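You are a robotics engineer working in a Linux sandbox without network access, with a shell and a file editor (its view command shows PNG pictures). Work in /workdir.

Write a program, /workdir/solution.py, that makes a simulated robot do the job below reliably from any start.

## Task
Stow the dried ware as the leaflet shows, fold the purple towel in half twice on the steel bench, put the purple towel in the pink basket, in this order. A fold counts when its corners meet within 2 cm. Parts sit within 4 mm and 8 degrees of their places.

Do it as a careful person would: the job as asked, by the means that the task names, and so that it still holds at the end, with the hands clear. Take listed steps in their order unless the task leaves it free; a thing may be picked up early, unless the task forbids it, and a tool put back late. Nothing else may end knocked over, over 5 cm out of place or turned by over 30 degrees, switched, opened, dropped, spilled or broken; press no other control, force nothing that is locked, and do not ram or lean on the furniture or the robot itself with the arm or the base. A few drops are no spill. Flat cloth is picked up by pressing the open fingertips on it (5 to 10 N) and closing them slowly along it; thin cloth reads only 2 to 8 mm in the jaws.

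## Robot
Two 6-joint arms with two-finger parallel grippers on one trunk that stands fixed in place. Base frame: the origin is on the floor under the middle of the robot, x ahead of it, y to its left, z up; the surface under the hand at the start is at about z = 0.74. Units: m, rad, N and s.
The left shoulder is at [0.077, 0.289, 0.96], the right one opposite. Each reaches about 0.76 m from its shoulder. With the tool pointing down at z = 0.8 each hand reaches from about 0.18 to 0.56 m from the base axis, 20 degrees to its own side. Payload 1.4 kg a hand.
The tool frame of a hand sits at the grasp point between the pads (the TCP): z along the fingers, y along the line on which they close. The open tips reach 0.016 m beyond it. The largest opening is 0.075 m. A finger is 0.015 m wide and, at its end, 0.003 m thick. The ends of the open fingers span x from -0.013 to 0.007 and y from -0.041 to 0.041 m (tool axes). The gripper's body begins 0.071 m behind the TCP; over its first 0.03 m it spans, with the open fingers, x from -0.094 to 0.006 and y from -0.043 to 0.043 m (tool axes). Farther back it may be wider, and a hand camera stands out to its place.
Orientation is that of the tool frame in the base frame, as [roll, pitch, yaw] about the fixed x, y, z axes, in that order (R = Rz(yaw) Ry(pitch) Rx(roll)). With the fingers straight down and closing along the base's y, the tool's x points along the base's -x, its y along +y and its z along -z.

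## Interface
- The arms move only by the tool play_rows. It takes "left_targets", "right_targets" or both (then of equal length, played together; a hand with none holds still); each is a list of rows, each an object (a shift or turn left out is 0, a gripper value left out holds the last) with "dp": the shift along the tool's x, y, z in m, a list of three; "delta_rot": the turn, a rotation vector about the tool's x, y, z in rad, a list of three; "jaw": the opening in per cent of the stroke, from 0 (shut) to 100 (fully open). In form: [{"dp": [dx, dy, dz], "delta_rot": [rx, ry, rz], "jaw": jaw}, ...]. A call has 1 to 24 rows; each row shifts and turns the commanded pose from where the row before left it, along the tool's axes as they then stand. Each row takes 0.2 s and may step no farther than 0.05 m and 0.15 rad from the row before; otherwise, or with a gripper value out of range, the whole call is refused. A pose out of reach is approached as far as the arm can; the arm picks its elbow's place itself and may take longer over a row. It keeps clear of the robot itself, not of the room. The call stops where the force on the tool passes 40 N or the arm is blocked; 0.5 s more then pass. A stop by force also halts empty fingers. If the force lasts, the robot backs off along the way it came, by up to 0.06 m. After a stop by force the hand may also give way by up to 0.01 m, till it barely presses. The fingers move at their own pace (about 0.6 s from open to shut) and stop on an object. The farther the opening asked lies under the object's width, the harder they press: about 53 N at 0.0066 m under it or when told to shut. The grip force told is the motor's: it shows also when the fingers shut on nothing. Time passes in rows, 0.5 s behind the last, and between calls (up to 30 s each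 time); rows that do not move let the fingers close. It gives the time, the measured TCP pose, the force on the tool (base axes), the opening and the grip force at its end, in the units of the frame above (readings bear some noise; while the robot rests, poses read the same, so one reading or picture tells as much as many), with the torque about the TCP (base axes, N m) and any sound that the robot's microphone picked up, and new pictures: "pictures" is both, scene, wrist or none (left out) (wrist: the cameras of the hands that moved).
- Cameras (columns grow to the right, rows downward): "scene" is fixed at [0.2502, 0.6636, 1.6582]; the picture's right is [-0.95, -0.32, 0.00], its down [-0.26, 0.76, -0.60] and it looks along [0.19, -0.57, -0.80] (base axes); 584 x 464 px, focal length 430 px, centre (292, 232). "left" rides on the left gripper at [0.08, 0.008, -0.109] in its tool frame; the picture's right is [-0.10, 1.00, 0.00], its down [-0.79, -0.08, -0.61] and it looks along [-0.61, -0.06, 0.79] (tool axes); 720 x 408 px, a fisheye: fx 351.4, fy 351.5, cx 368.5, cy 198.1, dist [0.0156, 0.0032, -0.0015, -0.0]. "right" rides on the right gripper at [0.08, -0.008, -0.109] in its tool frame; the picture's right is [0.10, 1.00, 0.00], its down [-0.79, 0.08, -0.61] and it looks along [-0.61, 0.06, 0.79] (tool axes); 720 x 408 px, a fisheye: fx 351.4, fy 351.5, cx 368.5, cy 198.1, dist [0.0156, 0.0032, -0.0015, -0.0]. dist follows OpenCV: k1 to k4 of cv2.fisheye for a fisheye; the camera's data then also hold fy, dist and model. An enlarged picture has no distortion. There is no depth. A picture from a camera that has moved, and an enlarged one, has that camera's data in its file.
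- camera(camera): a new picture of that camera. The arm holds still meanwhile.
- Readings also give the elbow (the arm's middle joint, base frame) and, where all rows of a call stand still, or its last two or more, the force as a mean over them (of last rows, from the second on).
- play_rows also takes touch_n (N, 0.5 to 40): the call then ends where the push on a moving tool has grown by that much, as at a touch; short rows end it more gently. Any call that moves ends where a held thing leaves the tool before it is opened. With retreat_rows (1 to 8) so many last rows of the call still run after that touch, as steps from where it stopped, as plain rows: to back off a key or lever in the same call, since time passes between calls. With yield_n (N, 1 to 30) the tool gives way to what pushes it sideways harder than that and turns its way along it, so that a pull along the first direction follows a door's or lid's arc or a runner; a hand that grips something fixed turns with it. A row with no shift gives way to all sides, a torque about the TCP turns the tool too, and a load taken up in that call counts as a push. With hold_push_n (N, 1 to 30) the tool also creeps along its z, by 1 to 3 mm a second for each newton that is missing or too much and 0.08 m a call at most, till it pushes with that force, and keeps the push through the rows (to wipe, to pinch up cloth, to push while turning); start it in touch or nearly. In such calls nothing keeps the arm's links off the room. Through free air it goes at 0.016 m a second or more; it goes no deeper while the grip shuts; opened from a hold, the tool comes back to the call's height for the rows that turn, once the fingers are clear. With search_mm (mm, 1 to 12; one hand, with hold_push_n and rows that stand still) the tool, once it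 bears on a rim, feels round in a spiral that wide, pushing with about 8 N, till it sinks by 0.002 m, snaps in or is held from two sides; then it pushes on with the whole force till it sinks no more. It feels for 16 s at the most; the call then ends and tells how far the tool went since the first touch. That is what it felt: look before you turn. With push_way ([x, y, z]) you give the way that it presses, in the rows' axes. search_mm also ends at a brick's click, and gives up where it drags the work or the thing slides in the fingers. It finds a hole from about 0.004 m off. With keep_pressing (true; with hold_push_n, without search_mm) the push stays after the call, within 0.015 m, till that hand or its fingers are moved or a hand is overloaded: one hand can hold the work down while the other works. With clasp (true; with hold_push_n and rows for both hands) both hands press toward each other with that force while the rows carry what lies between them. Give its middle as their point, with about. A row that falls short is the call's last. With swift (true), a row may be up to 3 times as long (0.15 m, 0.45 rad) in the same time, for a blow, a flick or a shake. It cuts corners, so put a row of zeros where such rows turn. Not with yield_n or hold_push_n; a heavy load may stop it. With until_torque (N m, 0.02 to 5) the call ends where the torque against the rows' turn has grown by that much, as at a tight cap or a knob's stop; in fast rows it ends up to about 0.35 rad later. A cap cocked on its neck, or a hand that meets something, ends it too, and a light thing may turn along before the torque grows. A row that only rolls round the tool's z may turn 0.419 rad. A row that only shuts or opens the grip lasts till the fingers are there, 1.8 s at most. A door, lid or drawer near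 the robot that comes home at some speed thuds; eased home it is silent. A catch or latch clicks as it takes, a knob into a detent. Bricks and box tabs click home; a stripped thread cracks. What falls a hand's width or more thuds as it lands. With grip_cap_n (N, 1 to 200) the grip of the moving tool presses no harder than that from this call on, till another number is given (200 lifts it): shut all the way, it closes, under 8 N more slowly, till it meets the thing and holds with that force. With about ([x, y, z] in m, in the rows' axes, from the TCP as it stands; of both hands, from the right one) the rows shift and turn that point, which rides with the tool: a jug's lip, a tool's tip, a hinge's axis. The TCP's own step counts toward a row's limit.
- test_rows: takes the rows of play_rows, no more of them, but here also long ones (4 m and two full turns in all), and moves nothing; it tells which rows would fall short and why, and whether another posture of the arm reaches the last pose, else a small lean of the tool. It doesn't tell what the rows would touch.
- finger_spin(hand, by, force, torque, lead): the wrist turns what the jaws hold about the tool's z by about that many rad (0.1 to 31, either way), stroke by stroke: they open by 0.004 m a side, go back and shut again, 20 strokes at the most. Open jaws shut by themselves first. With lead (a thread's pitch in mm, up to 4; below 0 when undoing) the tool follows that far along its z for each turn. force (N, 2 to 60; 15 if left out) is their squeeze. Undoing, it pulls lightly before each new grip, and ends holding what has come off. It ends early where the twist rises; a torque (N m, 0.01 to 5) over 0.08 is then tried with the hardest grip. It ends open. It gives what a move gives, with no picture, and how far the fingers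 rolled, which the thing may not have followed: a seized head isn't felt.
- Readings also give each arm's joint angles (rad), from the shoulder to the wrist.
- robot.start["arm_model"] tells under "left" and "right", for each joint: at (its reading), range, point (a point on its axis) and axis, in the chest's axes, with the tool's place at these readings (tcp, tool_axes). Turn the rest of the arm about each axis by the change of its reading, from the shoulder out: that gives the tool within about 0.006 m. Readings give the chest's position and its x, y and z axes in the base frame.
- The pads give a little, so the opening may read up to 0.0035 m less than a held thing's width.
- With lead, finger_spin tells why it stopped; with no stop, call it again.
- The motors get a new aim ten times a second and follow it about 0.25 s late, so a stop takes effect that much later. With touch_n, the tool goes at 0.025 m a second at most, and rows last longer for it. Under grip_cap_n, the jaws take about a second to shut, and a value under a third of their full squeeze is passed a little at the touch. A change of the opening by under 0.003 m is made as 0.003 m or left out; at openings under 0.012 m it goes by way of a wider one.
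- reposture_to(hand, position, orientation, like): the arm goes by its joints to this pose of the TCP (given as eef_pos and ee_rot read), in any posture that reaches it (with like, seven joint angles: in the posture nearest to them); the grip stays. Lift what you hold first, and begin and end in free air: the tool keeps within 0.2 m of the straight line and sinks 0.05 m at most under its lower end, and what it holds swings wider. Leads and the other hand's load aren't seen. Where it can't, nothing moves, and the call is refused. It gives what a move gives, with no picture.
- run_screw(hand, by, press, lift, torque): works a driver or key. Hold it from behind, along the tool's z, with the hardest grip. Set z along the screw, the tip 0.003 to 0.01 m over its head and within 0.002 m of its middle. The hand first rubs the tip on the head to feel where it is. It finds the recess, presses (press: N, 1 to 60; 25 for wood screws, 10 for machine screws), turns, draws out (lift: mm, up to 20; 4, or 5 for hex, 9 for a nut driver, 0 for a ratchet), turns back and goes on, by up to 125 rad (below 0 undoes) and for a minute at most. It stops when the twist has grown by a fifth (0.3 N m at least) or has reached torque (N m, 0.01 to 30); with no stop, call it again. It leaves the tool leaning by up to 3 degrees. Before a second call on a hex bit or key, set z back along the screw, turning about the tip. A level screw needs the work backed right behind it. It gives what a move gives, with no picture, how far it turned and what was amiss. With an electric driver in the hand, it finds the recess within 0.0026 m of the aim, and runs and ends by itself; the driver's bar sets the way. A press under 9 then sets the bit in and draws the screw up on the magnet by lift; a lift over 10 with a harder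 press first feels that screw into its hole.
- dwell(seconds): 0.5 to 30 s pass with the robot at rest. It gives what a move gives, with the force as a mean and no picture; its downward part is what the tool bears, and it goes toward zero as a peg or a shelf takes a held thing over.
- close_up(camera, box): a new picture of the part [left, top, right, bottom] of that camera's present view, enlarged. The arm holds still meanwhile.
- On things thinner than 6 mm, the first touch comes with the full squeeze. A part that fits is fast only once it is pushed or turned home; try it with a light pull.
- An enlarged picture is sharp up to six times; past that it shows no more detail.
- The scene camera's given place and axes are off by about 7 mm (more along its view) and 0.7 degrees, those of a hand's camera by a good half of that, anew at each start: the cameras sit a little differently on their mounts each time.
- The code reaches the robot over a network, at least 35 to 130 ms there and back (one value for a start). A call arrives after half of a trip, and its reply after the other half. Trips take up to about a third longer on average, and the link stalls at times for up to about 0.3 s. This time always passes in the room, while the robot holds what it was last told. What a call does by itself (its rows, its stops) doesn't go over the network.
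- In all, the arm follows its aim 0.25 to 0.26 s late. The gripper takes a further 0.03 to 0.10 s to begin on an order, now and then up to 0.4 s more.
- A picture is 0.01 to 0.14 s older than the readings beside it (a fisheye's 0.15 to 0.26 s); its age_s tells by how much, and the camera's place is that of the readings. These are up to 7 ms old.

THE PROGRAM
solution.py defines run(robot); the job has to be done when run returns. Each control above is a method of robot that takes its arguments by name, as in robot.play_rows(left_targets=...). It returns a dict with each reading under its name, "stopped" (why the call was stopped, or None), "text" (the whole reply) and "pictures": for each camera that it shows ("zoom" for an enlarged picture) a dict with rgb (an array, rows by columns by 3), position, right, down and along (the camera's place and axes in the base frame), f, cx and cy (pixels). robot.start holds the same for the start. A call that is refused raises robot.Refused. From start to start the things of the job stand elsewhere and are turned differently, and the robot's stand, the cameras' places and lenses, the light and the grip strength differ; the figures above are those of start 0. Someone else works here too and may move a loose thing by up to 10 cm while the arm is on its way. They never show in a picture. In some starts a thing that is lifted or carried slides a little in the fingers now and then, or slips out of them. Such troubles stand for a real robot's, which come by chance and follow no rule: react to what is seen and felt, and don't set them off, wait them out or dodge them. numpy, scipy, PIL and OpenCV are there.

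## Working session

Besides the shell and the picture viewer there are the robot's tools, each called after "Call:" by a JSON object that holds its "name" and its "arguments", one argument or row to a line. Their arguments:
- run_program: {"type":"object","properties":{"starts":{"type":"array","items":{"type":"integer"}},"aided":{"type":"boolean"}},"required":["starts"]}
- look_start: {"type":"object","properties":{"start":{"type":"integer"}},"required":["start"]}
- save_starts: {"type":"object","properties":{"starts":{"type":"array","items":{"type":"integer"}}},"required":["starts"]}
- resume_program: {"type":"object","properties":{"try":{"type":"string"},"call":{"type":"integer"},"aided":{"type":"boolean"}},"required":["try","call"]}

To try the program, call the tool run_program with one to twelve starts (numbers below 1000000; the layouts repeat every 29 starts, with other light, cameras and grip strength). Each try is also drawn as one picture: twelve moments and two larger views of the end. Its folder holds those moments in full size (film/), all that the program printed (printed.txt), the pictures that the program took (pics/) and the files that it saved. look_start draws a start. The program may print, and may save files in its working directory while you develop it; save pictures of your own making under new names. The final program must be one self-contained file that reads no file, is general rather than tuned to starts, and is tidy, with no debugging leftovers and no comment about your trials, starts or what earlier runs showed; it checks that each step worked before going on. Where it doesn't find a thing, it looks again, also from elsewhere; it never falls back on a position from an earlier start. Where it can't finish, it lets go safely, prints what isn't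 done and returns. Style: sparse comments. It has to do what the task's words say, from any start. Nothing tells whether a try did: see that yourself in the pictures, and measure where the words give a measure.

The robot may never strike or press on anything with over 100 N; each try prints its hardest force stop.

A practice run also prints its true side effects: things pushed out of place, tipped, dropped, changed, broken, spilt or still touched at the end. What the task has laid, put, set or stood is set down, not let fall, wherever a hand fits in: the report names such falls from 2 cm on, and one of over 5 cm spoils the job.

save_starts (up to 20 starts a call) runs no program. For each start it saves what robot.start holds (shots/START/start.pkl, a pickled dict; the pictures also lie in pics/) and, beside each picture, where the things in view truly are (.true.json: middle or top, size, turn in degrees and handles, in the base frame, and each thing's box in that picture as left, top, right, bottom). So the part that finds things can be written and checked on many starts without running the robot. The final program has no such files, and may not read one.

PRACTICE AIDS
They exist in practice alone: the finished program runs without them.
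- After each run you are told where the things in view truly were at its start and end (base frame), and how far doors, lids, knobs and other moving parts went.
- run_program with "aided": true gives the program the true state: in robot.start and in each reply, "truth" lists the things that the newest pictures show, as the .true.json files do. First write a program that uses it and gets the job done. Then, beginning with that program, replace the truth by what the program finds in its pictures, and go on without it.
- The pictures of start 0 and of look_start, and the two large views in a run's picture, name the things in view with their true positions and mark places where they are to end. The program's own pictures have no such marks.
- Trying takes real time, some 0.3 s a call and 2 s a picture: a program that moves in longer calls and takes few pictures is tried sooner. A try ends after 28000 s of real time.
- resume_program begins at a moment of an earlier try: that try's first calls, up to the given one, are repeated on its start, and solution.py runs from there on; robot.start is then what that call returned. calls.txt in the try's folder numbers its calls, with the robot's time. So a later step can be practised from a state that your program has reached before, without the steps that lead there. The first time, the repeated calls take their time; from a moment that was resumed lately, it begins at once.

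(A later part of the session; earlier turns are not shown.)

```bash
cd /workdir && cat src/e_ware.py
```

```text
# For a pinch on the rim: its radius and height, the slope of the wall, how deep the tips go, and the mass.
PINCH = {BOWL: (0.0595, 0.053, 22, 0.009, 0.2),
         SMALL_BASIN: (0.0745, 0.05, 42, 0.02, 0.1),
         LARGE_BASIN: (0.0885, 0.056, 42, 0.024, 0.15)}
ORDER = [LARGE_BASIN, SMALL_BASIN] + [BOWL] * BOWLS
SEATS = 0.008, 0.012, 0.016
BOWL_STEP = 0.0105
# Radius and height of the rim's inner edge, and of its outer one.
RIMS = {BOWL: ((0.0575, 0.052), (0.061, 0.052)),
        SMALL_BASIN: ((0.0675, 0.0475), (0.079, 0.049)),
        LARGE_BASIN: ((0.0815, 0.053), (0.093, 0.0546))}
# How far a vessel, and a ladle, may have moved in the fingers: from the usual to a bad slide.
SLIPS = (((0.0015, 0.0012, 0.0015, 0.04, 0.04, 0.02), (0.003, 0.0015, 0.004, 0.12, 0.15, 0.03), (0.005, 0.002, 0.006, 0.12, 0.4, 0.05)),
         ((0.002, 0.0006, 0.0007, 0.03, 0.04, 0.01), (0.006, 0.001, 0.002, 0.08, 0.15, 0.03), (0.012, 0.001, 0.003, 0.15, 0.4, 0.05)))
AJAR, FORK = 0.032, 0.056
TRIES = 5


def upright(axis):
    """The least turn that makes an axis vertical."""
    return turn(unit(np.cross(axis, UP)) * np.arccos(np.clip(axis[2], -1, 1)))


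def limited(v, most):
    return v * min(1, most / (np.linalg.norm(v) + 1e-12))


def pinch_pose(thing, azimuth, side, lean):
    """The hand's pose for a pinch on the rim of a vessel."""
    radius, height, slope, depth, _ = PINCH[thing.kind]
    square = tool(azimuth + 180, slope, 90 * side)
    R = square @ about((0, 1, 0), lean)
    p = radius * heading(azimuth) + height * UP + depth * square[:, 2] - TIP * R[:, 2] + 0.003 * R[:, 0]
    tipped = upright(thing.R[:, 2]).T if thing.tilt > 2 else np.eye(3)
    return thing.p + tipped @ p, tipped @ R


class Job:
    """What the steps share: the robot, the room and ways through it."""

    def __init__(self, room):
        self.room, self.body = room, room.body

    def other(self, arm):
        return self.body.left if arm is self.body.right else self.body.right

    def nearest_arm(self, p):
        return min(self.body.arms, key=lambda arm: dist(arm.foot, p))

    def travel(self, arm, p, R, over=0.9, **options):
        """Goes up, across and down to a pose."""
        start, R0 = arm.goal()
        path = [(at(start, over), R0)] if start[2] < over - 0.01 and dist(start, p) > 0.03 else []
        if p[2] < over - 0.01 and dist(start, p) > 0.03:
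            path.append((at(p, over), R))
        self.body.move({arm: [*path, (p, R)]}, **options)

    def park(self, arm, **options):
        if dist(arm.p, (0.26, 0.33 * arm.sign)) > 0.02:
            self.travel(arm, vec(0.26, 0.33 * arm.sign, 0.97), tool(), 0.95, **options)

    def withdraw(self, arm):
        """Lets go where the hand is, and backs out along the fingers."""
        arm.burden, arm.aim = 0, arm.read_pose()
        with suppress(Again):
            self.body.grip([arm], min(arm.gap + 0.012, OPEN))
        for way in (-0.04 * arm.R[:, 2], 0.04 * UP):
            with suppress(Again):
                self.body.shift(arm, way, step=0.012)

    def in_hand(self, arm, view, held):
        """The held thing (kind, place and axes in the hand), measured anew."""
        (p, R), (kind, offset, axes) = view.hand, held
        fits = []
        for spread, first in zip(SLIPS[kind is LADLE], (2500, 12000, 30000)):
            thing = Thing(kind, p + R @ offset, R @ axes, vec(*spread), (p + 0.01 * R[:, 2], R))
            fits.append((view.polish(thing, first=first) - 0.01 * len(fits), thing))
            if fits[-1][0] > CLEAR[kind] + 0.1 * (kind is LADLE):
                break
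        clear, thing = max(fits, key=lambda f: f[0])
        log('   in hand', np.round([f[0] for f in fits], 2), (thing.x[:3] * 1e3).round(1), np.degrees(thing.x[3:]).round(1), 'tilt %.1f' % thing.tilt, arm.gap)
        if arm.gap < 0.0012 or clear < 0.6 * CLEAR[kind]:
            raise Again("it is not in the hand")
        return kind, R.T @ (thing.p - p), R.T @ thing.R

    def carried(self, arm, held):
        p, R = arm.pose
        return Thing(held[0], p + R @ held[1], R @ held[2])

    def view_of(self, arm, target, aside=0, distance=0.27):
        """Takes the hand's camera to a place from which it sees a target."""
        self.park(self.other(arm))
        for tilt in range(10, 71, 10):
            p, R = self.room.vantage(arm, target, tool(arm.azimuth(target) + aside, tilt), distance)
            if self.ease(arm, p, R, OPEN) < 1:
                self.travel(arm, p, R, 0.93, jaw=OPEN, rest=3)
                return self.room.look(arm)
        return None

    def ease(self, arm, p, R, gap, skip=(), back=0.0, spare=0.06):
        """How well a pose suits: 0 is best, above 1 it cannot be taken."""
        reach = min(arm.spare(p, R), arm.spare(p + back * UP, R))
        if reach < spare:
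            return 9.0
        fingers, body = hand_points(p, R, gap)
        room = min(self.room.clearance(fingers, skip), self.room.clearance(body) - 0.004)
        inner = dist(p - 0.2 * R[:, 2], arm.foot)
        if room < 0.002 or inner < 0.13:
            return 9.0
        return 0.35 * max(0, 1 - reach / 0.3) + 0.4 * max(0, 1 - room / 0.015) + 0.2 * max(0, 1 - inner / 0.2)


class Stacking(Job):
    """Nests the basins and bowls on the stand's ring."""

    def __init__(self, room):
        super().__init__(room)
        self.stack = []
        self.last_seen = room.stand.p

    def seat(self):
        """Where the foot of the next vessel belongs."""
        axis, level = self.room.stand.p, len(self.stack)
        if level < 3:
            return at(axis, BENCH + SEATS[level])
        top = self.stack[-1].p
        z = 0.7 * top[2] + 0.3 * (BENCH + SEATS[2] + BOWL_STEP * (level - 3))
        return at(top + limited(at(axis - top, 0), 0.0015), z + BOWL_STEP)

    def hover(self):
        return max([BENCH + 0.04] + [t.p[2] + t.kind.height for t in self.stack]) + 0.012

    def plan(self, arm, thing, seat):
        """The pinch that suits both the vessel's place and its seat; None if there is none."""
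        seated, home, plans = Thing(thing.kind, seat), arm.azimuth(seat) + 180, []
        for side in (1, -1):
            for lean in (0, -12, -24, -36, -45):
                there = min(self.ease(arm, *pinch_pose(seated, home + a, side, lean), 0.02, self.stack,
                                      self.hover() - seat[2], 0.12) for a in range(-90, 91, 10))
                if there < 1:
                    here, azimuth = min((self.ease(arm, *pinch_pose(thing, a, side, lean), AJAR, [thing], 0.07), a)
                                        for a in range(0, 360, 10))
                    plans.append((here + there + abs(lean) / 100, azimuth, side, lean))
        return min(plans)[1:] if plans and min(plans)[0] < 5 else None

    def spare_places(self, kind, near):
        """Free flat places for a vessel between the robot and the stand, the nearest first."""
        room, places = self.room, []
        for x in np.arange(0.27, room.stand.p[0] - 0.04, 0.02):
            for y in np.arange(-0.5, 0.3, 0.02) + room.stand.p[1]:
                z = room.ground(vec(x, y, 0), kind.discs[-1][0])
                if z and all(dist((x, y), t.p) > t.kind.radius + kind.radius + 0.02 for t in room.things if t.kind.discs):
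                    places.append(vec(x, y, z))
        return sorted(places, key=lambda p: dist(p, near))

    def route(self, thing):
        """The arm that takes a vessel, and where to: its seat or, if that is too far, within the other arm's reach."""
        arm, seat = self.nearest_arm(thing.p), self.seat()
        for hand in (arm, self.other(arm)):
            if self.plan(hand, thing, seat):
                return hand, seat, True
        for place in self.spare_places(thing.kind, self.other(arm).foot)[:120:4]:
            if self.plan(arm, thing, place) and self.plan(self.other(arm), Thing(thing.kind, place), seat):
                return arm, place, False
        raise GiveUp(f"a {thing.kind.name} is out of reach")

    def relocate(self, view, thing):
        """Replaces a listed vessel by what this picture shows of it."""
        self.room.forget(thing)
        self.last_seen = thing.p
        seen = self.room.locate(view, thing.kind, thing.p)
        if seen is None:
            raise Again("it is not where it was")
        self.room.things.append(seen)
        log('   moved %.1f tilt %.1f' % (1e3 * dist(seen.p, thing.p), seen.tilt))
        return seen

    def pick(self, arm, thing, seat):
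        body, room = self.body, self.room
        for _ in range(4):
            pinch = self.plan(arm, thing, seat)
            log('plan', thing.kind.name, arm.side, pinch, body.reply['time_s'])
            if pinch is None:
                raise Again("there is no pinch for it")
            p, R = pinch_pose(thing, *pinch)
            self.travel(arm, p - 0.035 * R[:, 2] + 0.025 * UP, R, 0.88, jaw=AJAR, rest=3)
            before, thing = thing, self.relocate(room.look(arm), thing)
            if dist(before.p, thing.p) < 0.012:
                break
        p, R = pinch_pose(thing, *pinch)
        body.go(arm, p - 0.02 * R[:, 2], R, step=0.02, rest=3)
        before, thing = thing, self.relocate(room.snap(arm), thing)
        if dist(before.p, thing.p) > 0.006:
            raise Again("it was moved")
        p, R = pinch_pose(thing, *pinch)
        body.trim(arm, p - 0.02 * R[:, 2], R, 0.002, 1)
        body.shift(arm, 0.02 * R[:, 2], step=0.008, rest=1)
        body.trim(arm, p, R, 0.001, 2)
        log('   miss', (R.T @ (arm.p - p) * 1e3).round(1))
        p, R = arm.pose
        room.forget(thing)
        body.grip([arm], 0.012, 2)
        body.grip([arm], 0)
        arm.burden = PINCH[thing.kind][4]
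        body.shift(arm, 0.015 * UP, step=0.008, rest=3)
        return self.in_hand(arm, room.snap(arm), (thing.kind, R.T @ (thing.p - p), R.T @ thing.R))

    def holding(self, arm, held, centre, spin=0.0, R=None):
        """The hand's pose that holds the vessel upright at a place."""
        R = arm.R if R is None else R
        R = about(UP, spin) @ upright(R @ held[2][:, 2]) @ R
        return centre - R @ held[1], R

    def best_spin(self, arm, held, seat, high):
        cost, spin = min((self.ease(arm, *self.holding(arm, held, seat, s), 0.02, self.stack, high - seat[2], 0.02)
                          + abs(s) / 2000, s) for s in range(-180, 180, 4))
        if cost > 5:
            raise Again("it sits badly in the hand")
        return spin

    def carry(self, arm, held, seat, high):
        """Brings a vessel over its seat, as low as the things on the way allow."""
        low = BENCH + 0.072
        first = self.holding(arm, held, at(self.carried(arm, held).p, low))
        last = self.holding(arm, held, at(seat, high), self.best_spin(arm, held, seat, high))
        before = last[0] - 0.1 * heading(arm.azimuth(seat)) * (high > low), last[1]
        middle = arm.midway(first, before)
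        middle = self.holding(arm, held, at(middle[0] + middle[1] @ held[1], max(high, low)), R=middle[1])
        self.body.move({arm: [first, middle, before, last]}, step=0.03, angle=0.1, rest=3)
        return self.in_hand(arm, self.room.look(arm, [self.carried(arm, held)]), held)

    def set_down(self, arm, held, seat, nested):
        """Lets a vessel go just above its seat, where the outer finger is still clear of the rim below."""
        body, room, kind = self.body, self.room, held[0]
        away = unit(at(seat - arm.p, 0))
        tight = nested and kind is SMALL_BASIN
        seat = seat + (0.002 * UP + 0.0055 * away if tight else 0.003 * UP if nested and kind is BOWL else 0.0015 * UP)
        p, R = self.holding(arm, held, seat + 0.007 * UP)
        body.trim(arm, at(p, arm.p[2]), R, 0.002, 1)
        body.shift(arm, (p[2] - arm.p[2]) * UP, step=0.012, rest=1)
        body.trim(arm, p, R, 0.001, 2)
        held = self.in_hand(arm, room.snap(arm), held)
        body.trim(arm, *self.holding(arm, held, seat), 0.001, 3)
        log('   near ', ((self.carried(arm, held).p - at(room.stand.p, BENCH)) * 1e3).round(1), arm.force, tru(body.reply))
        body.shift(arm, -0.002 * away, jaw=arm.gap + (0.0055 if tight else 0.012), rest=1)
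        log('   open ', ((self.carried(arm, held).p - at(room.stand.p, BENCH)) * 1e3).round(1), arm.force, tru(body.reply))
        arm.burden = 0
        body.shift(arm, -(PINCH[kind][3] + 0.012) * arm.R[:, 2] - 0.005 * away * tight, step=0.006)
        log('   back ', 'away', away[:2].round(2), arm.force, tru(body.reply))
        body.shift(arm, 0.035 * UP - 0.005 * arm.R[:, 2], jaw=AJAR, rest=3)

    def measure(self, arm, kind, around, view=None):
        """The vessel that lies at a place in the stack, or None."""
        thing = Thing(kind, around, spread=vec(0.004, 0.004, 0.002, 0.03, 0.03, 1e-5) if kind is BOWL else STANDING)
        view = view or self.room.look(arm, [thing])
        clear = view.polish(thing)
        log('   measure %.2f' % clear, ((thing.p - at(self.room.stand.p, BENCH)) * 1e3).round(1), 'tilt %.1f' % thing.tilt, tru(self.body.robot.last, 3), ''.join(t.kind.name[0] for t in view.marks))
        thing.landmark = False
        return thing if clear > 0.8 * CLEAR[kind] else None

    def look_at_ring(self, arm, tilt=24, roll=90):
        ring = self.room.stand.p
        self.park(self.other(arm))
        p = at(ring - 0.085 * heading(arm.azimuth(ring)), max(0.87, self.hover() + 0.045))
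        self.travel(arm, *arm.leaned(p, tool(arm.azimuth(ring), tilt, roll), 0.1), jaw=AJAR, rest=3)
        return self.room.look(arm)

    def remeasure(self, arm):
        top = self.stack[-1]
        for hand in (arm, self.other(arm)):
            seen = self.measure(hand, top.kind, top.p, self.look_at_ring(hand))
            if seen:
                self.stack[-1] = self.room.things[self.room.things.index(top)] = seen
                return
        raise Again("the top of the stack is not seen")

    def nudge_pose(self, centre, kind, azimuth, tilt, pull):
        """The pose in which both open fingers just touch a vessel's near rim, from inside or outside."""
        radius, height = RIMS[kind][not pull]
        x, y, z = (0.0064, 0.0041, 0.002) if pull else (-0.008, 0, 0.013)
        R = tool(azimuth, tilt)
        return centre + height * UP - np.sqrt(radius ** 2 - (FORK / 2 + y) ** 2) * heading(azimuth) - R @ vec(x, 0, z), R

    def centre(self):
        """Moves the top vessel to the middle: the two fingers, like a fork, pull or push its near rim."""
        body, top = self.body, self.stack[-1]
        goal, ways = at(self.room.stand.p, top.p[2]), []
        off = top.p - goal
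        for arm in body.arms:
            for pull in (True,) if len(self.stack) in (2, 3) else (True, False):
                for aside in range(-45, 46, 15):
                    azimuth = arm.azimuth(goal) + aside
                    poses = [self.nudge_pose(goal, top.kind, azimuth, tilt, pull) for tilt in range(28, 46, 3)]
                    pose = next((pose for pose in poses if arm.spare(pose[0] + 0.012 * heading(azimuth) + 0.02 * UP, pose[1]) > 0.08), None)
                    back = heading(azimuth) * (1 if pull else -1)
                    if pose and self.ease(arm, *pose, FORK, self.stack) < 1:
                        ways.append((unit(off) @ back - abs(aside) / 400 + 0.1 * (dist(arm.p, goal) < 0.25), arm, pose, back))
        score, arm, (p, R), back = max(ways, key=lambda w: w[0], default=(0, None, (0, 0), 0))
        if score < 0.4:
            return False
        log('   nudge', arm.side, back.round(2), np.degrees(np.arccos(-R[2, 2])).round())
        self.park(self.other(arm))
        start = p + off + 0.004 * back
        self.travel(arm, start + 0.025 * UP, R, max(0.9, self.hover() + 0.03), jaw=FORK, rest=3)
        self.room.look(arm)
        body.go(arm, start, R, step=0.01, rest=1)
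        body.trim(arm, start, R, 0.001, 2)
        body.shift(arm, p - start, step=0.002, rest=1)
        body.trim(arm, p, R, 0.0007, 2)
        log('   nudged', ((arm.p - p) * 1e3).round(1), arm.force, tru(body.reply))
        body.move({arm: [(p + 0.006 * back + 0.003 * UP, R), (p + 0.008 * back + 0.03 * UP, R)]}, step=0.008)
        self.remeasure(arm)
        return True

    def learn_ring(self):
        """Looks at the empty ring from the postures in which the hands will work there."""
        left, right = self.body.arms
        for arm, tilt, roll in ((left, 24, -90), (left, 24, 90), (right, 24, -90), (right, 42, 90)):
            self.look_at_ring(arm, tilt, roll)
        self.room.fixed = len(self.room.views)

    def add(self, thing):
        self.stack.append(thing)
        self.room.things.append(thing)

    def seek(self, kind):
        """Looks for a vessel that is not where it should be: on the stack, where it was last, then everywhere."""
        room, seat = self.room, self.seat()
        if dist(self.last_seen, seat) < 0.15:
            arm = self.nearest_arm(seat)
            seen = self.measure(arm, kind, seat, self.look_at_ring(arm))
            if seen and seen.p[2] > seat[2] - 0.005 and seen.tilt < 12:
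                return self.add(seen)
        sweep = [vec(x, y + room.stand.p[1], BENCH) for x in (0.3, 0.52) for y in (-0.55, -0.3, -0.05, 0.2)]
        sweep.sort(key=lambda p: dist(p, self.last_seen))
        for place, aside in [(self.last_seen, 0), (self.last_seen, 40), *[(p, 0) for p in sweep]]:
            view = self.view_of(self.nearest_arm(place), at(place, BENCH + 0.04), aside)
            if view and (seen := room.locate(view, kind, at(place, BENCH), 0.25)):
                log('   found', seen.p, seen.tilt)
                return room.things.append(seen)
        raise GiveUp(f"a {kind.name} was not found")

    def loose(self, kind):
        return [t for t in self.room.all_of(kind) if t not in self.stack]

    def put_back(self, arm):
        """After a mishap: lowers what may still be in the fingers till it stands, and lets go."""
        self.last_seen = at(arm.p, BENCH) if arm.burden else self.last_seen
        if arm.burden and arm.gap > 0.0012:
            with suppress(Again):
                self.body.shift(arm, (BENCH + 0.045 - arm.p[2]) * UP, step=0.005, touch_n=8)
        self.withdraw(arm)

    def take_one(self, kind):
        """One attempt to bring a vessel of this kind to the stack, or nearer to it."""
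        room = self.room
        if len(self.loose(kind)) < ORDER[len(self.stack):].count(kind):
            return self.seek(kind)
        thing = min(self.loose(kind), key=lambda t: dist(t.p, room.stand.p))
        arm, seat, nested = self.route(thing)
        self.park(self.other(arm))
        try:
            held = self.pick(arm, thing, seat)
            held = self.carry(arm, held, seat, self.hover() if nested else BENCH + 0.072)
            self.set_down(arm, held, seat, nested)
        except Again:
            self.put_back(arm)
            raise
        self.last_seen = seat
        if nested:
            seen = self.measure(arm, kind, seat)
            if seen and seen.p[2] > seat[2] - 0.005:
                self.add(seen)
        elif seen := room.locate(room.look(arm), kind, seat):
            room.things.append(seen)

    def is_true(self, within):
        return dist(self.stack[-1].p, self.room.stand.p) < within

    def run(self):
        self.learn_ring()
        for level, kind in enumerate(ORDER):
            nudges = 0
            for _ in range(3 * TRIES):
                try:
                    if len(self.stack) == level:
                        self.take_one(kind)
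                        continue
                    nudges += 1
                    if nudges > 3 or self.is_true(0.0016 + 0.0004 * nudges + 0.0006 * (level > 3)) or not self.centre():
                        break
                except Again as why:
                    log('   AGAIN', why)
                    for arm in self.body.arms:
                        if arm.p[2] < 0.87:
                            self.withdraw(arm)
            if len(self.stack) == level:
                raise GiveUp(f"a {kind.name} could not be stacked")
```

```bash
cd /workdir && cat src/f_ladles.py
```

```text
LYING, PROPPED = vec(0.003, 0.003, 0.0012, 0.03, 0.01, 0.02), vec(0.005, 0.005, 0.006, 0.15, 0.06, 0.03)
# How far in front of the rail's axis a handle belongs, and how far under the peg its hole's middle then lies.
FROM_RAIL, HOLE_PLAY = 0.0343, 0.0058
LADLE_MASS = 0.07


def middle_of(ladle):
    return ladle.point(0.09, 0, 0.01)


def fit_ladle(view, p, R, others):
    """A lying ladle, fitted from a first guess; and how clearly it shows."""
    fits = []
    for spread, first in ((LYING, 1500), (PROPPED, 4000)):
        ladle = Thing(LADLE, p, R, spread, (p + 0.09 * R[:, 0], R))
        ladle.landmark = False
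        fits.append((view.polish(ladle, others, first) - 0.04 * len(fits), ladle))
        if fits[0][0] > CLEAR[LADLE] + 0.05:
            break
    return max(fits, key=lambda f: f[0])


def find_ladles(view, around, span, others=()):
    """The ladles that lie face up within span of a place: first their cups, then the way their handles point."""
    probe, found = Thing(CUP, at(around, TRAY_FLOOR)), []
    trials = grid((span, 0.005), (span, 0.005))
    trials = trials[view.sees(view.project(probe.p + CUP_AT + trials[:, :3]), -20)]
    trials = (trials[:, None] + np.arange(6)[:, None] * vec(0, 0, 0, 0, 0, np.pi / 3)).reshape(-1, 6)
    score = view.votes(probe, trials, 3, 32, 0.6) if len(trials) else vec(0)
    turns = grid((0.004, 0.004), (0.004, 0.004), None, None, None, (np.pi, 0.015))
    for _ in range(10):
        if score.max() < 0.35:
            break
        cup = trials[score.argmax(), :3]
        score[np.linalg.norm(trials[:, :3] - cup, axis=1) < 0.015] = 0
        best = turns[view.votes(Thing(LADLE, probe.p + cup), turns, 3, 80, 0.7).argmax()]
        clear, ladle = fit_ladle(view, probe.p + cup + best[:3], turn(best[3:]), others)
        found.append((clear * min(1, len(view.visible(ladle, others)) / len(ladle.outline) / 0.7), ladle))
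        if found[-1][0] > CLEAR[LADLE]:
            score[np.linalg.norm(probe.p + trials[:, :3] - at(ladle.p, TRAY_FLOOR), axis=1) < 0.045] = 0
    found.sort(key=lambda f: -f[0])
    log('   ladles', np.round([f[0] for f in found], 2))
    found = [ladle for clear, ladle in found if clear > CLEAR[LADLE]]
    return [a for i, a in enumerate(found) if all(min(dist(a.p, b.p), 2 * dist(middle_of(a), middle_of(b))) > 0.05 for b in found[:i])]


def cup_pose(ladle, azimuth, side, slope, lean):
    """The hand's pose for a pinch on the rim of a ladle's cup."""
    square = tool(azimuth + 180, slope, 90 * side)
    R = square @ about((0, 1, 0), lean)
    p = (CUP_RADIUS - 0.0005) * heading(azimuth) + 0.011 * square[:, 2] - TIP * R[:, 2] + 0.002 * R[:, 0]
    return ladle.point(*(CUP_AT + CUP_AXES @ p)), ladle.R @ CUP_AXES @ R


def handle_pose(ladle, lean):
    """The hand's pose for a grip on the handle's edges, by the hole, with the tips on the support."""
    R = about(UP, bearing(ladle.R[:, 0])) @ HANDLE_AXES @ tool(0, -lean)
    return ladle.point(HOLE[0] - 0.024, 0, 0) - TIP * R[:, 2], R


class Hanging(Job):
    """Hangs the ladles: each is fetched by its cup, laid down nearer and taken again by its handle."""

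    def __init__(self, room):
        super().__init__(room)
        self.arm = self.nearest_arm(room.stand.point(*PEGS[1][1]))
        self.last_seen = None

    def scan(self, place, aside):
        """The ladles at and around a place; they replace those that were taken to lie there."""
        room, view = self.room, self.view_of(self.arm, at(place, BENCH + 0.01), aside, 0.29)
        found = find_ladles(view, place, 0.2, room.things) if view else []
        for old in room.all_of(LADLE):
            if dist(middle_of(old), place) < 0.03 or any(dist(old.p, new.p) < 0.05 for new in found):
                room.forget(old)
        room.things += found
        return sorted(found, key=lambda ladle: dist(middle_of(ladle), self.arm.foot))

    def seek(self):
        """Yields loose ladles: from where one was last, then from everywhere."""
        stand = self.room.stand
        known = [self.last_seen] if self.last_seen is not None else []
        known += sorted(map(middle_of, self.room.all_of(LADLE)), key=lambda p: dist(p, self.arm.foot))
        sweep = [stand.point(x, y, 0) for y in (-0.53, -0.72, -0.33, -0.13) for x in (0.04, -0.13, -0.3)]
        sweep.sort(key=lambda p: dist(p, known[0]) if known else 0)
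        for place, aside in [*[(p, aside) for p in known for aside in (0, 30)], *[(p, 0) for p in sweep]]:
            yield from self.scan(place, aside)

    def recheck(self, ladle):
        """The ladle as a picture from close by shows it."""
        clear, seen = fit_ladle(self.room.look(self.arm), ladle.p, ladle.R, self.room.things)
        log('   recheck %.2f' % clear, ((seen.p - ladle.p) * 1e3).round(1), 'tilt %.1f' % seen.tilt, lerr(self.room.robot.last, seen))
        self.room.forget(ladle)
        if clear < CLEAR[LADLE]:
            raise Again("it is not where it was")
        return seen

    def handle_plan(self, ladle):
        """The cost of the best grip on the handle, and the tool's lean in it."""
        if ladle.tilt > 6:
            return 9.0, 0
        poses = {lean: handle_pose(ladle, lean) for lean in (0, 10, 20, -10)}
        return min((self.ease(self.arm, p + 0.01 * UP, R, 0.04, [ladle], 0.06, 0.1) + abs(lean) / 100, lean)
                   for lean, (p, R) in poses.items())

    def landings(self, ladle):
        """Flat free places from which a ladle can be taken by its handle, with their cost."""
        room, out = self.room, []
        for radius in (0.37, 0.41, 0.45):
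            for azimuth in range(-60, 61, 10):
                for aside in (-100, -85, -70, -55, 55, 70, 85, 100):
                    R = about(UP, azimuth + aside)
                    p = at(self.arm.foot + radius * heading(azimuth) - 0.09 * R[:, 0], 0)
                    points = [p + x * R[:, 0] for x in (0, 0.1, 0.2)]
                    heights = {room.ground(q, 0.03) for q in points}
                    if len(heights) == 1 and None not in heights and p[0] > 0.25 and all(
                            dist(q, t.p) > t.kind.radius + 0.08 for q in points for t in room.things if t.kind.radius and t is not ladle):
                        laid = Thing(LADLE, at(p, heights.pop()), R)
                        cost = self.handle_plan(laid)[0] + dist(middle_of(laid), middle_of(ladle))
                        out.append((cost + abs(wrap(azimuth + aside - bearing(ladle.R[:, 0]))) / 200, laid))
        return sorted([o for o in out if o[0] < 5], key=lambda o: o[0])

    def cup_plan(self, ladle):
        """The pinch on the cup, and where to lay the ladle with it; None if there is none."""
        arm, landings = self.arm, self.landings(ladle)[:25]
        pinches = [(a, side, slope, lean) for a in (-105, -90, -75, -60, 60, 75, 90, 105, -135, 135, 180) for side in (1, -1)
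                   for slope in (35, 45, 55) for lean in (-20, 0, 20)]
        costs = [self.ease(arm, *cup_pose(ladle, *c), 0.014, [ladle], 0.05) + abs(abs(c[0]) - 75) / 200 + c[2] / 80 for c in pinches]
        for cost, pinch in sorted(zip(costs, pinches)):
            plans = [(c + self.ease(arm, *cup_pose(laid, *pinch), 0.014, [ladle], 0.05), laid) for c, laid in landings if cost < 5]
            if plans and min(plans, key=lambda p: p[0])[0] < 5:
                return pinch, min(plans, key=lambda p: p[0])[1]
        return None

    def fetch(self, ladle, pinch, laid):
        """Lays a ladle down nearer."""
        arm, body = self.arm, self.body
        log('fetch', pinch, laid.p, round(bearing(laid.R[:, 0])), body.reply['time_s'])
        p, R = cup_pose(ladle, *pinch)
        self.travel(arm, p - 0.03 * R[:, 2] + 0.015 * UP, R, 0.85, jaw=AJAR, rest=3)
        ladle = self.recheck(ladle)
        p, R = cup_pose(ladle, *pinch)
        body.go(arm, p - 0.018 * R[:, 2], R, step=0.015, jaw=0.02, rest=1)
        body.trim(arm, p - 0.018 * R[:, 2], R, 0.002, 1)
        body.shift(arm, 0.018 * R[:, 2], step=0.008, rest=1)
        body.trim(arm, p, R, 0.0015, 2)
        p, R = arm.pose
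        body.grip([arm], 0.008, 2)
        body.grip([arm], 0)
        arm.burden = LADLE_MASS
        body.shift(arm, 0.035 * UP, step=0.012)
        log('   lifted', arm.gap, ltru(body.reply, ladle.p))
        if arm.gap < 0.0008:
            raise Again("it is not in the hand")
        spin = laid.R @ ladle.R.T
        p, R = laid.p + spin @ (p - ladle.p), spin @ R
        body.go(arm, p + 0.035 * UP, R, step=0.025, angle=0.08)
        body.go(arm, p + 0.002 * UP, R, step=0.01, rest=1)
        log('   laid', arm.gap, arm.force, ltru(body.reply, laid.p))
        body.grip([arm], 0.016, 2)
        arm.burden, self.last_seen = 0, middle_of(laid)
        body.move({arm: [(p - 0.025 * R[:, 2] + 0.003 * UP, R), (p - 0.03 * R[:, 2] + 0.04 * UP, R)]}, step=0.012)

    def take(self, ladle, lean):
        """Grips a lying ladle by its handle and lifts it."""
        arm, body = self.arm, self.body
        log('take', lean, body.reply['time_s'])
        p, R = handle_pose(ladle, lean)
        self.travel(arm, p + 0.05 * UP, R, 0.85, jaw=0.045, rest=3)
        ladle = self.recheck(ladle)
        p, R = handle_pose(ladle, lean)
        body.go(arm, p + 0.012 * UP, R, step=0.015, jaw=0.036, rest=1)
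        body.trim(arm, p + 0.012 * UP, R, 0.001, 2)
        body.shift(arm, -0.016 * UP, step=0.005, rest=2)
        log('   down', ((arm.p - p) * 1e3).round(1), arm.force)
        body.grip([arm], 0.022, 3)
        body.grip([arm], 0)
        arm.burden = LADLE_MASS
        held = LADLE, R.T @ (ladle.p - p) + vec(R[:, 0] @ (p - arm.p), 0, 0), R.T @ ladle.R
        body.shift(arm, 0.025 * UP, step=0.008, rest=3)
        if arm.gap < 0.015:
            raise Again("it is not gripped by its edges")
        return self.in_hand(arm, self.room.snap(arm), held)

    def on_peg(self, peg, forward=FROM_RAIL, drop=HOLE_PLAY):
        """A ladle that hangs plumb, so far in front of the rail, with its hole so far under the peg's line."""
        stand, (root, tip) = self.room.stand, PEGS[peg]
        R = stand.R @ about((0, 1, 0), -90) @ HANDLE_AXES.T
        hole = stand.point(*(root + (tip - root) * forward / (root - tip)[0])) - drop * UP
        return Thing(LADLE, hole - R @ HOLE, R, vec(0.005, 0.0015, 0.0008, 0.015, 0.015, 0.08), (hole, stand.R))

    def holding(self, held, ladle):
        R = ladle.R @ held[2].T
        return ladle.p - R @ held[1], R

    def look_at_rack(self):
        for doubt in (0.015, 0.025, 0.05):
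            view = self.room.take_in(self.room.snap(self.arm), doubt)
            log('   rack', ''.join(t.kind.name[0] for t in view.marks), np.round(view.agreement(self.room.stand), 2), np.degrees(view.x).round(2))
            if self.room.stand in view.marks:
                return view
        raise Again("the rack is not seen")

    def face(self, peg, back=0.07, tilt=90, doubt=0.0):
        """Brings the open hand before a peg, and looks."""
        stand = self.room.stand
        self.park(self.other(self.arm))
        self.travel(self.arm, stand.point(*(PEGS[peg][1] - vec(back, 0, 0.012))), stand.R @ tool(0, tilt), 0.88, jaw=OPEN, rest=3)
        return self.room.take_in(self.room.snap(self.arm), doubt) if doubt else self.look_at_rack()

    def measure(self, peg, view):
        """How far in front of the rail a ladle hangs on a peg; None if there is none."""
        fits = []
        for forward in (FROM_RAIL, 0.02, 0.046):
            ladle = self.on_peg(peg, forward)
            fits.append((view.polish(ladle, first=3000) - 0.02 * (forward != FROM_RAIL), forward - ladle.x[0]))
        clear, forward = max(fits)
        log('   peg', peg, np.round(fits, 4).tolist(), 'x %.1f' % (75 - 1e3 * forward), htru(self.room.robot.last))
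        return forward if clear > CLEAR[LADLE] else None

    def swing(self, held, first, last):
        """The hand's way that carries a ladle from one pose to another, its cup in a straight line."""
        return [self.holding(held, Thing(LADLE, *blend((first.p, first.R), (last.p, last.R), t))) for t in np.linspace(0, 1, 6)]

    def thread(self, held, peg):
        """Puts the hole over the peg's end; gives the grip as it then is, or None if the handle met the peg."""
        arm, body = self.arm, self.body
        body.go(arm, *self.holding(held, self.on_peg(peg, 0.068, 0)), step=0.015, rest=3)
        for _ in range(3):
            held = self.in_hand(arm, self.look_at_rack(), held)
            p, R = self.holding(held, self.on_peg(peg, 0.064, 0))
            close = np.linalg.norm(arm.p - p) < 0.002
            body.trim(arm, p, R, 0.0007, 3)
            if close:
                break
            body.dwell()
        log('   before', ((arm.p - p) * 1e3).round(1), arm.force, htru(body.reply))
        p, R = self.holding(held, self.on_peg(peg, 0.046, 0))
        if body.shift(arm, p - arm.p, step=0.004, rest=3, touch_n=9):
            return None
        now = self.in_hand(arm, self.room.snap(arm), held)
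        short = np.linalg.norm(self.carried(arm, now).point(*HOLE) - self.on_peg(peg, 0.046, 0).origin)
        log('   in', ((arm.p - p) * 1e3).round(1), 'short %.1f' % (1e3 * short), arm.force, htru(body.reply))
        return now if short < 0.0065 else None

    def release(self, held, peg):
        """Brings a ladle along its peg to its place, lowers it and lets go."""
        arm, body = self.arm, self.body
        for drop in (0.001, HOLE_PLAY - 0.0005):
            p, R = self.holding(held, self.on_peg(peg, FROM_RAIL, drop))
            body.shift(arm, p - arm.p, step=0.004, rest=1)
        body.trim(arm, p, R, 0.001, 2)
        body.grip([arm], 0.04, 4)
        arm.burden = 0
        log('   open', ((arm.p - p) * 1e3).round(1), arm.force, htru(body.reply))
        body.shift(arm, -0.05 * R[:, 2], step=0.015)

    def hang(self, ladle, lean, peg):
        arm, body = self.arm, self.body
        held = self.take(ladle, lean)
        low, high = Thing(LADLE, at(ladle.p, BENCH + 0.04), ladle.R), self.on_peg(peg, 0.11, -0.015)
        body.move({arm: self.swing(held, low, high)}, step=0.025, angle=0.08)
        for _ in range(3):
            with suppress(Again):
                if threaded := self.thread(held, peg):
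                    return self.release(threaded, peg)
            if arm.gap < 0.01:
                raise Again("it has slipped out")
        body.move({arm: [*self.swing(held, high, low), self.holding(held, ladle)]}, step=0.02, angle=0.08)
        raise Again("it does not go on the peg")

    def shift_along(self, peg, forward):
        """Takes hold of a hung ladle again and brings it to its place."""
        arm, body, flat = self.arm, self.body, Thing(LADLE, np.zeros(3))
        p, R = handle_pose(flat, 0)
        held = LADLE, -R.T @ (p - 0.003 * UP), R.T
        p, R = self.holding(held, self.on_peg(peg, forward))
        body.move({arm: [(p - 0.04 * R[:, 2], R), (p, R)]}, step=0.015, jaw=0.04, rest=1)
        body.trim(arm, p, R, 0.001, 2)
        body.grip([arm], 0, 5)
        arm.burden = LADLE_MASS
        body.shift(arm, 0.004 * UP, rest=1)
        self.release(held, peg)

    def put_back(self):
        """After a mishap: lowers a ladle that lies in the fingers, lets go and backs out."""
        arm = self.arm
        if arm.burden:
            self.last_seen = at(arm.p + 0.1 * arm.R[:, 0] * (arm.gap > 0.01 or arm.p[2] > 0.83), BENCH)
            if arm.gap > 0.0008 and arm.p[2] < 0.83:
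                with suppress(Again):
                    self.body.shift(arm, (BENCH + 0.02 - arm.p[2]) * UP, step=0.005, touch_n=8)
        self.withdraw(arm)

    def bring_one(self, peg):
        """One attempt to hang a ladle, or to bring one nearer; tells whether it was brought to the peg."""
        for ladle in self.seek():
            cost, lean = self.handle_plan(ladle)
            self.last_seen = middle_of(ladle)
            if cost < 5:
                self.hang(ladle, lean, peg)
                self.last_seen = None
                return True
            if plan := self.cup_plan(ladle):
                self.fetch(ladle, *plan)
                return False
        raise GiveUp("no ladle was found within reach")

    def fill(self, peg):
        may_hang, shifts = False, 0
        for _ in range(2 * TRIES):
            try:
                forward = self.measure(peg, self.face(peg)) if may_hang else None
                if forward is None:
                    may_hang = self.bring_one(peg)
                elif abs(forward - FROM_RAIL) < 0.0025 or shifts == 3:
                    return
                else:
                    shifts += 1
                    self.shift_along(peg, forward)
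            except Again as why:
                log('   AGAIN', why)
                may_hang = may_hang or self.arm.p[2] > 0.95
                self.put_back()
        raise GiveUp("a ladle could not be hung")

    def run(self):
        for peg, back, tilt, doubt in ((1, 0.1, 70, 0.05), (0, 0.04, 90, 0.04), (2, 0.05, 90, 0.02)):
            self.face(peg, back, tilt, doubt)
        self.body.shift(self.arm, -0.08 * self.arm.R[:, 2])
        for peg in range(LADLES):
            self.fill(peg)
```

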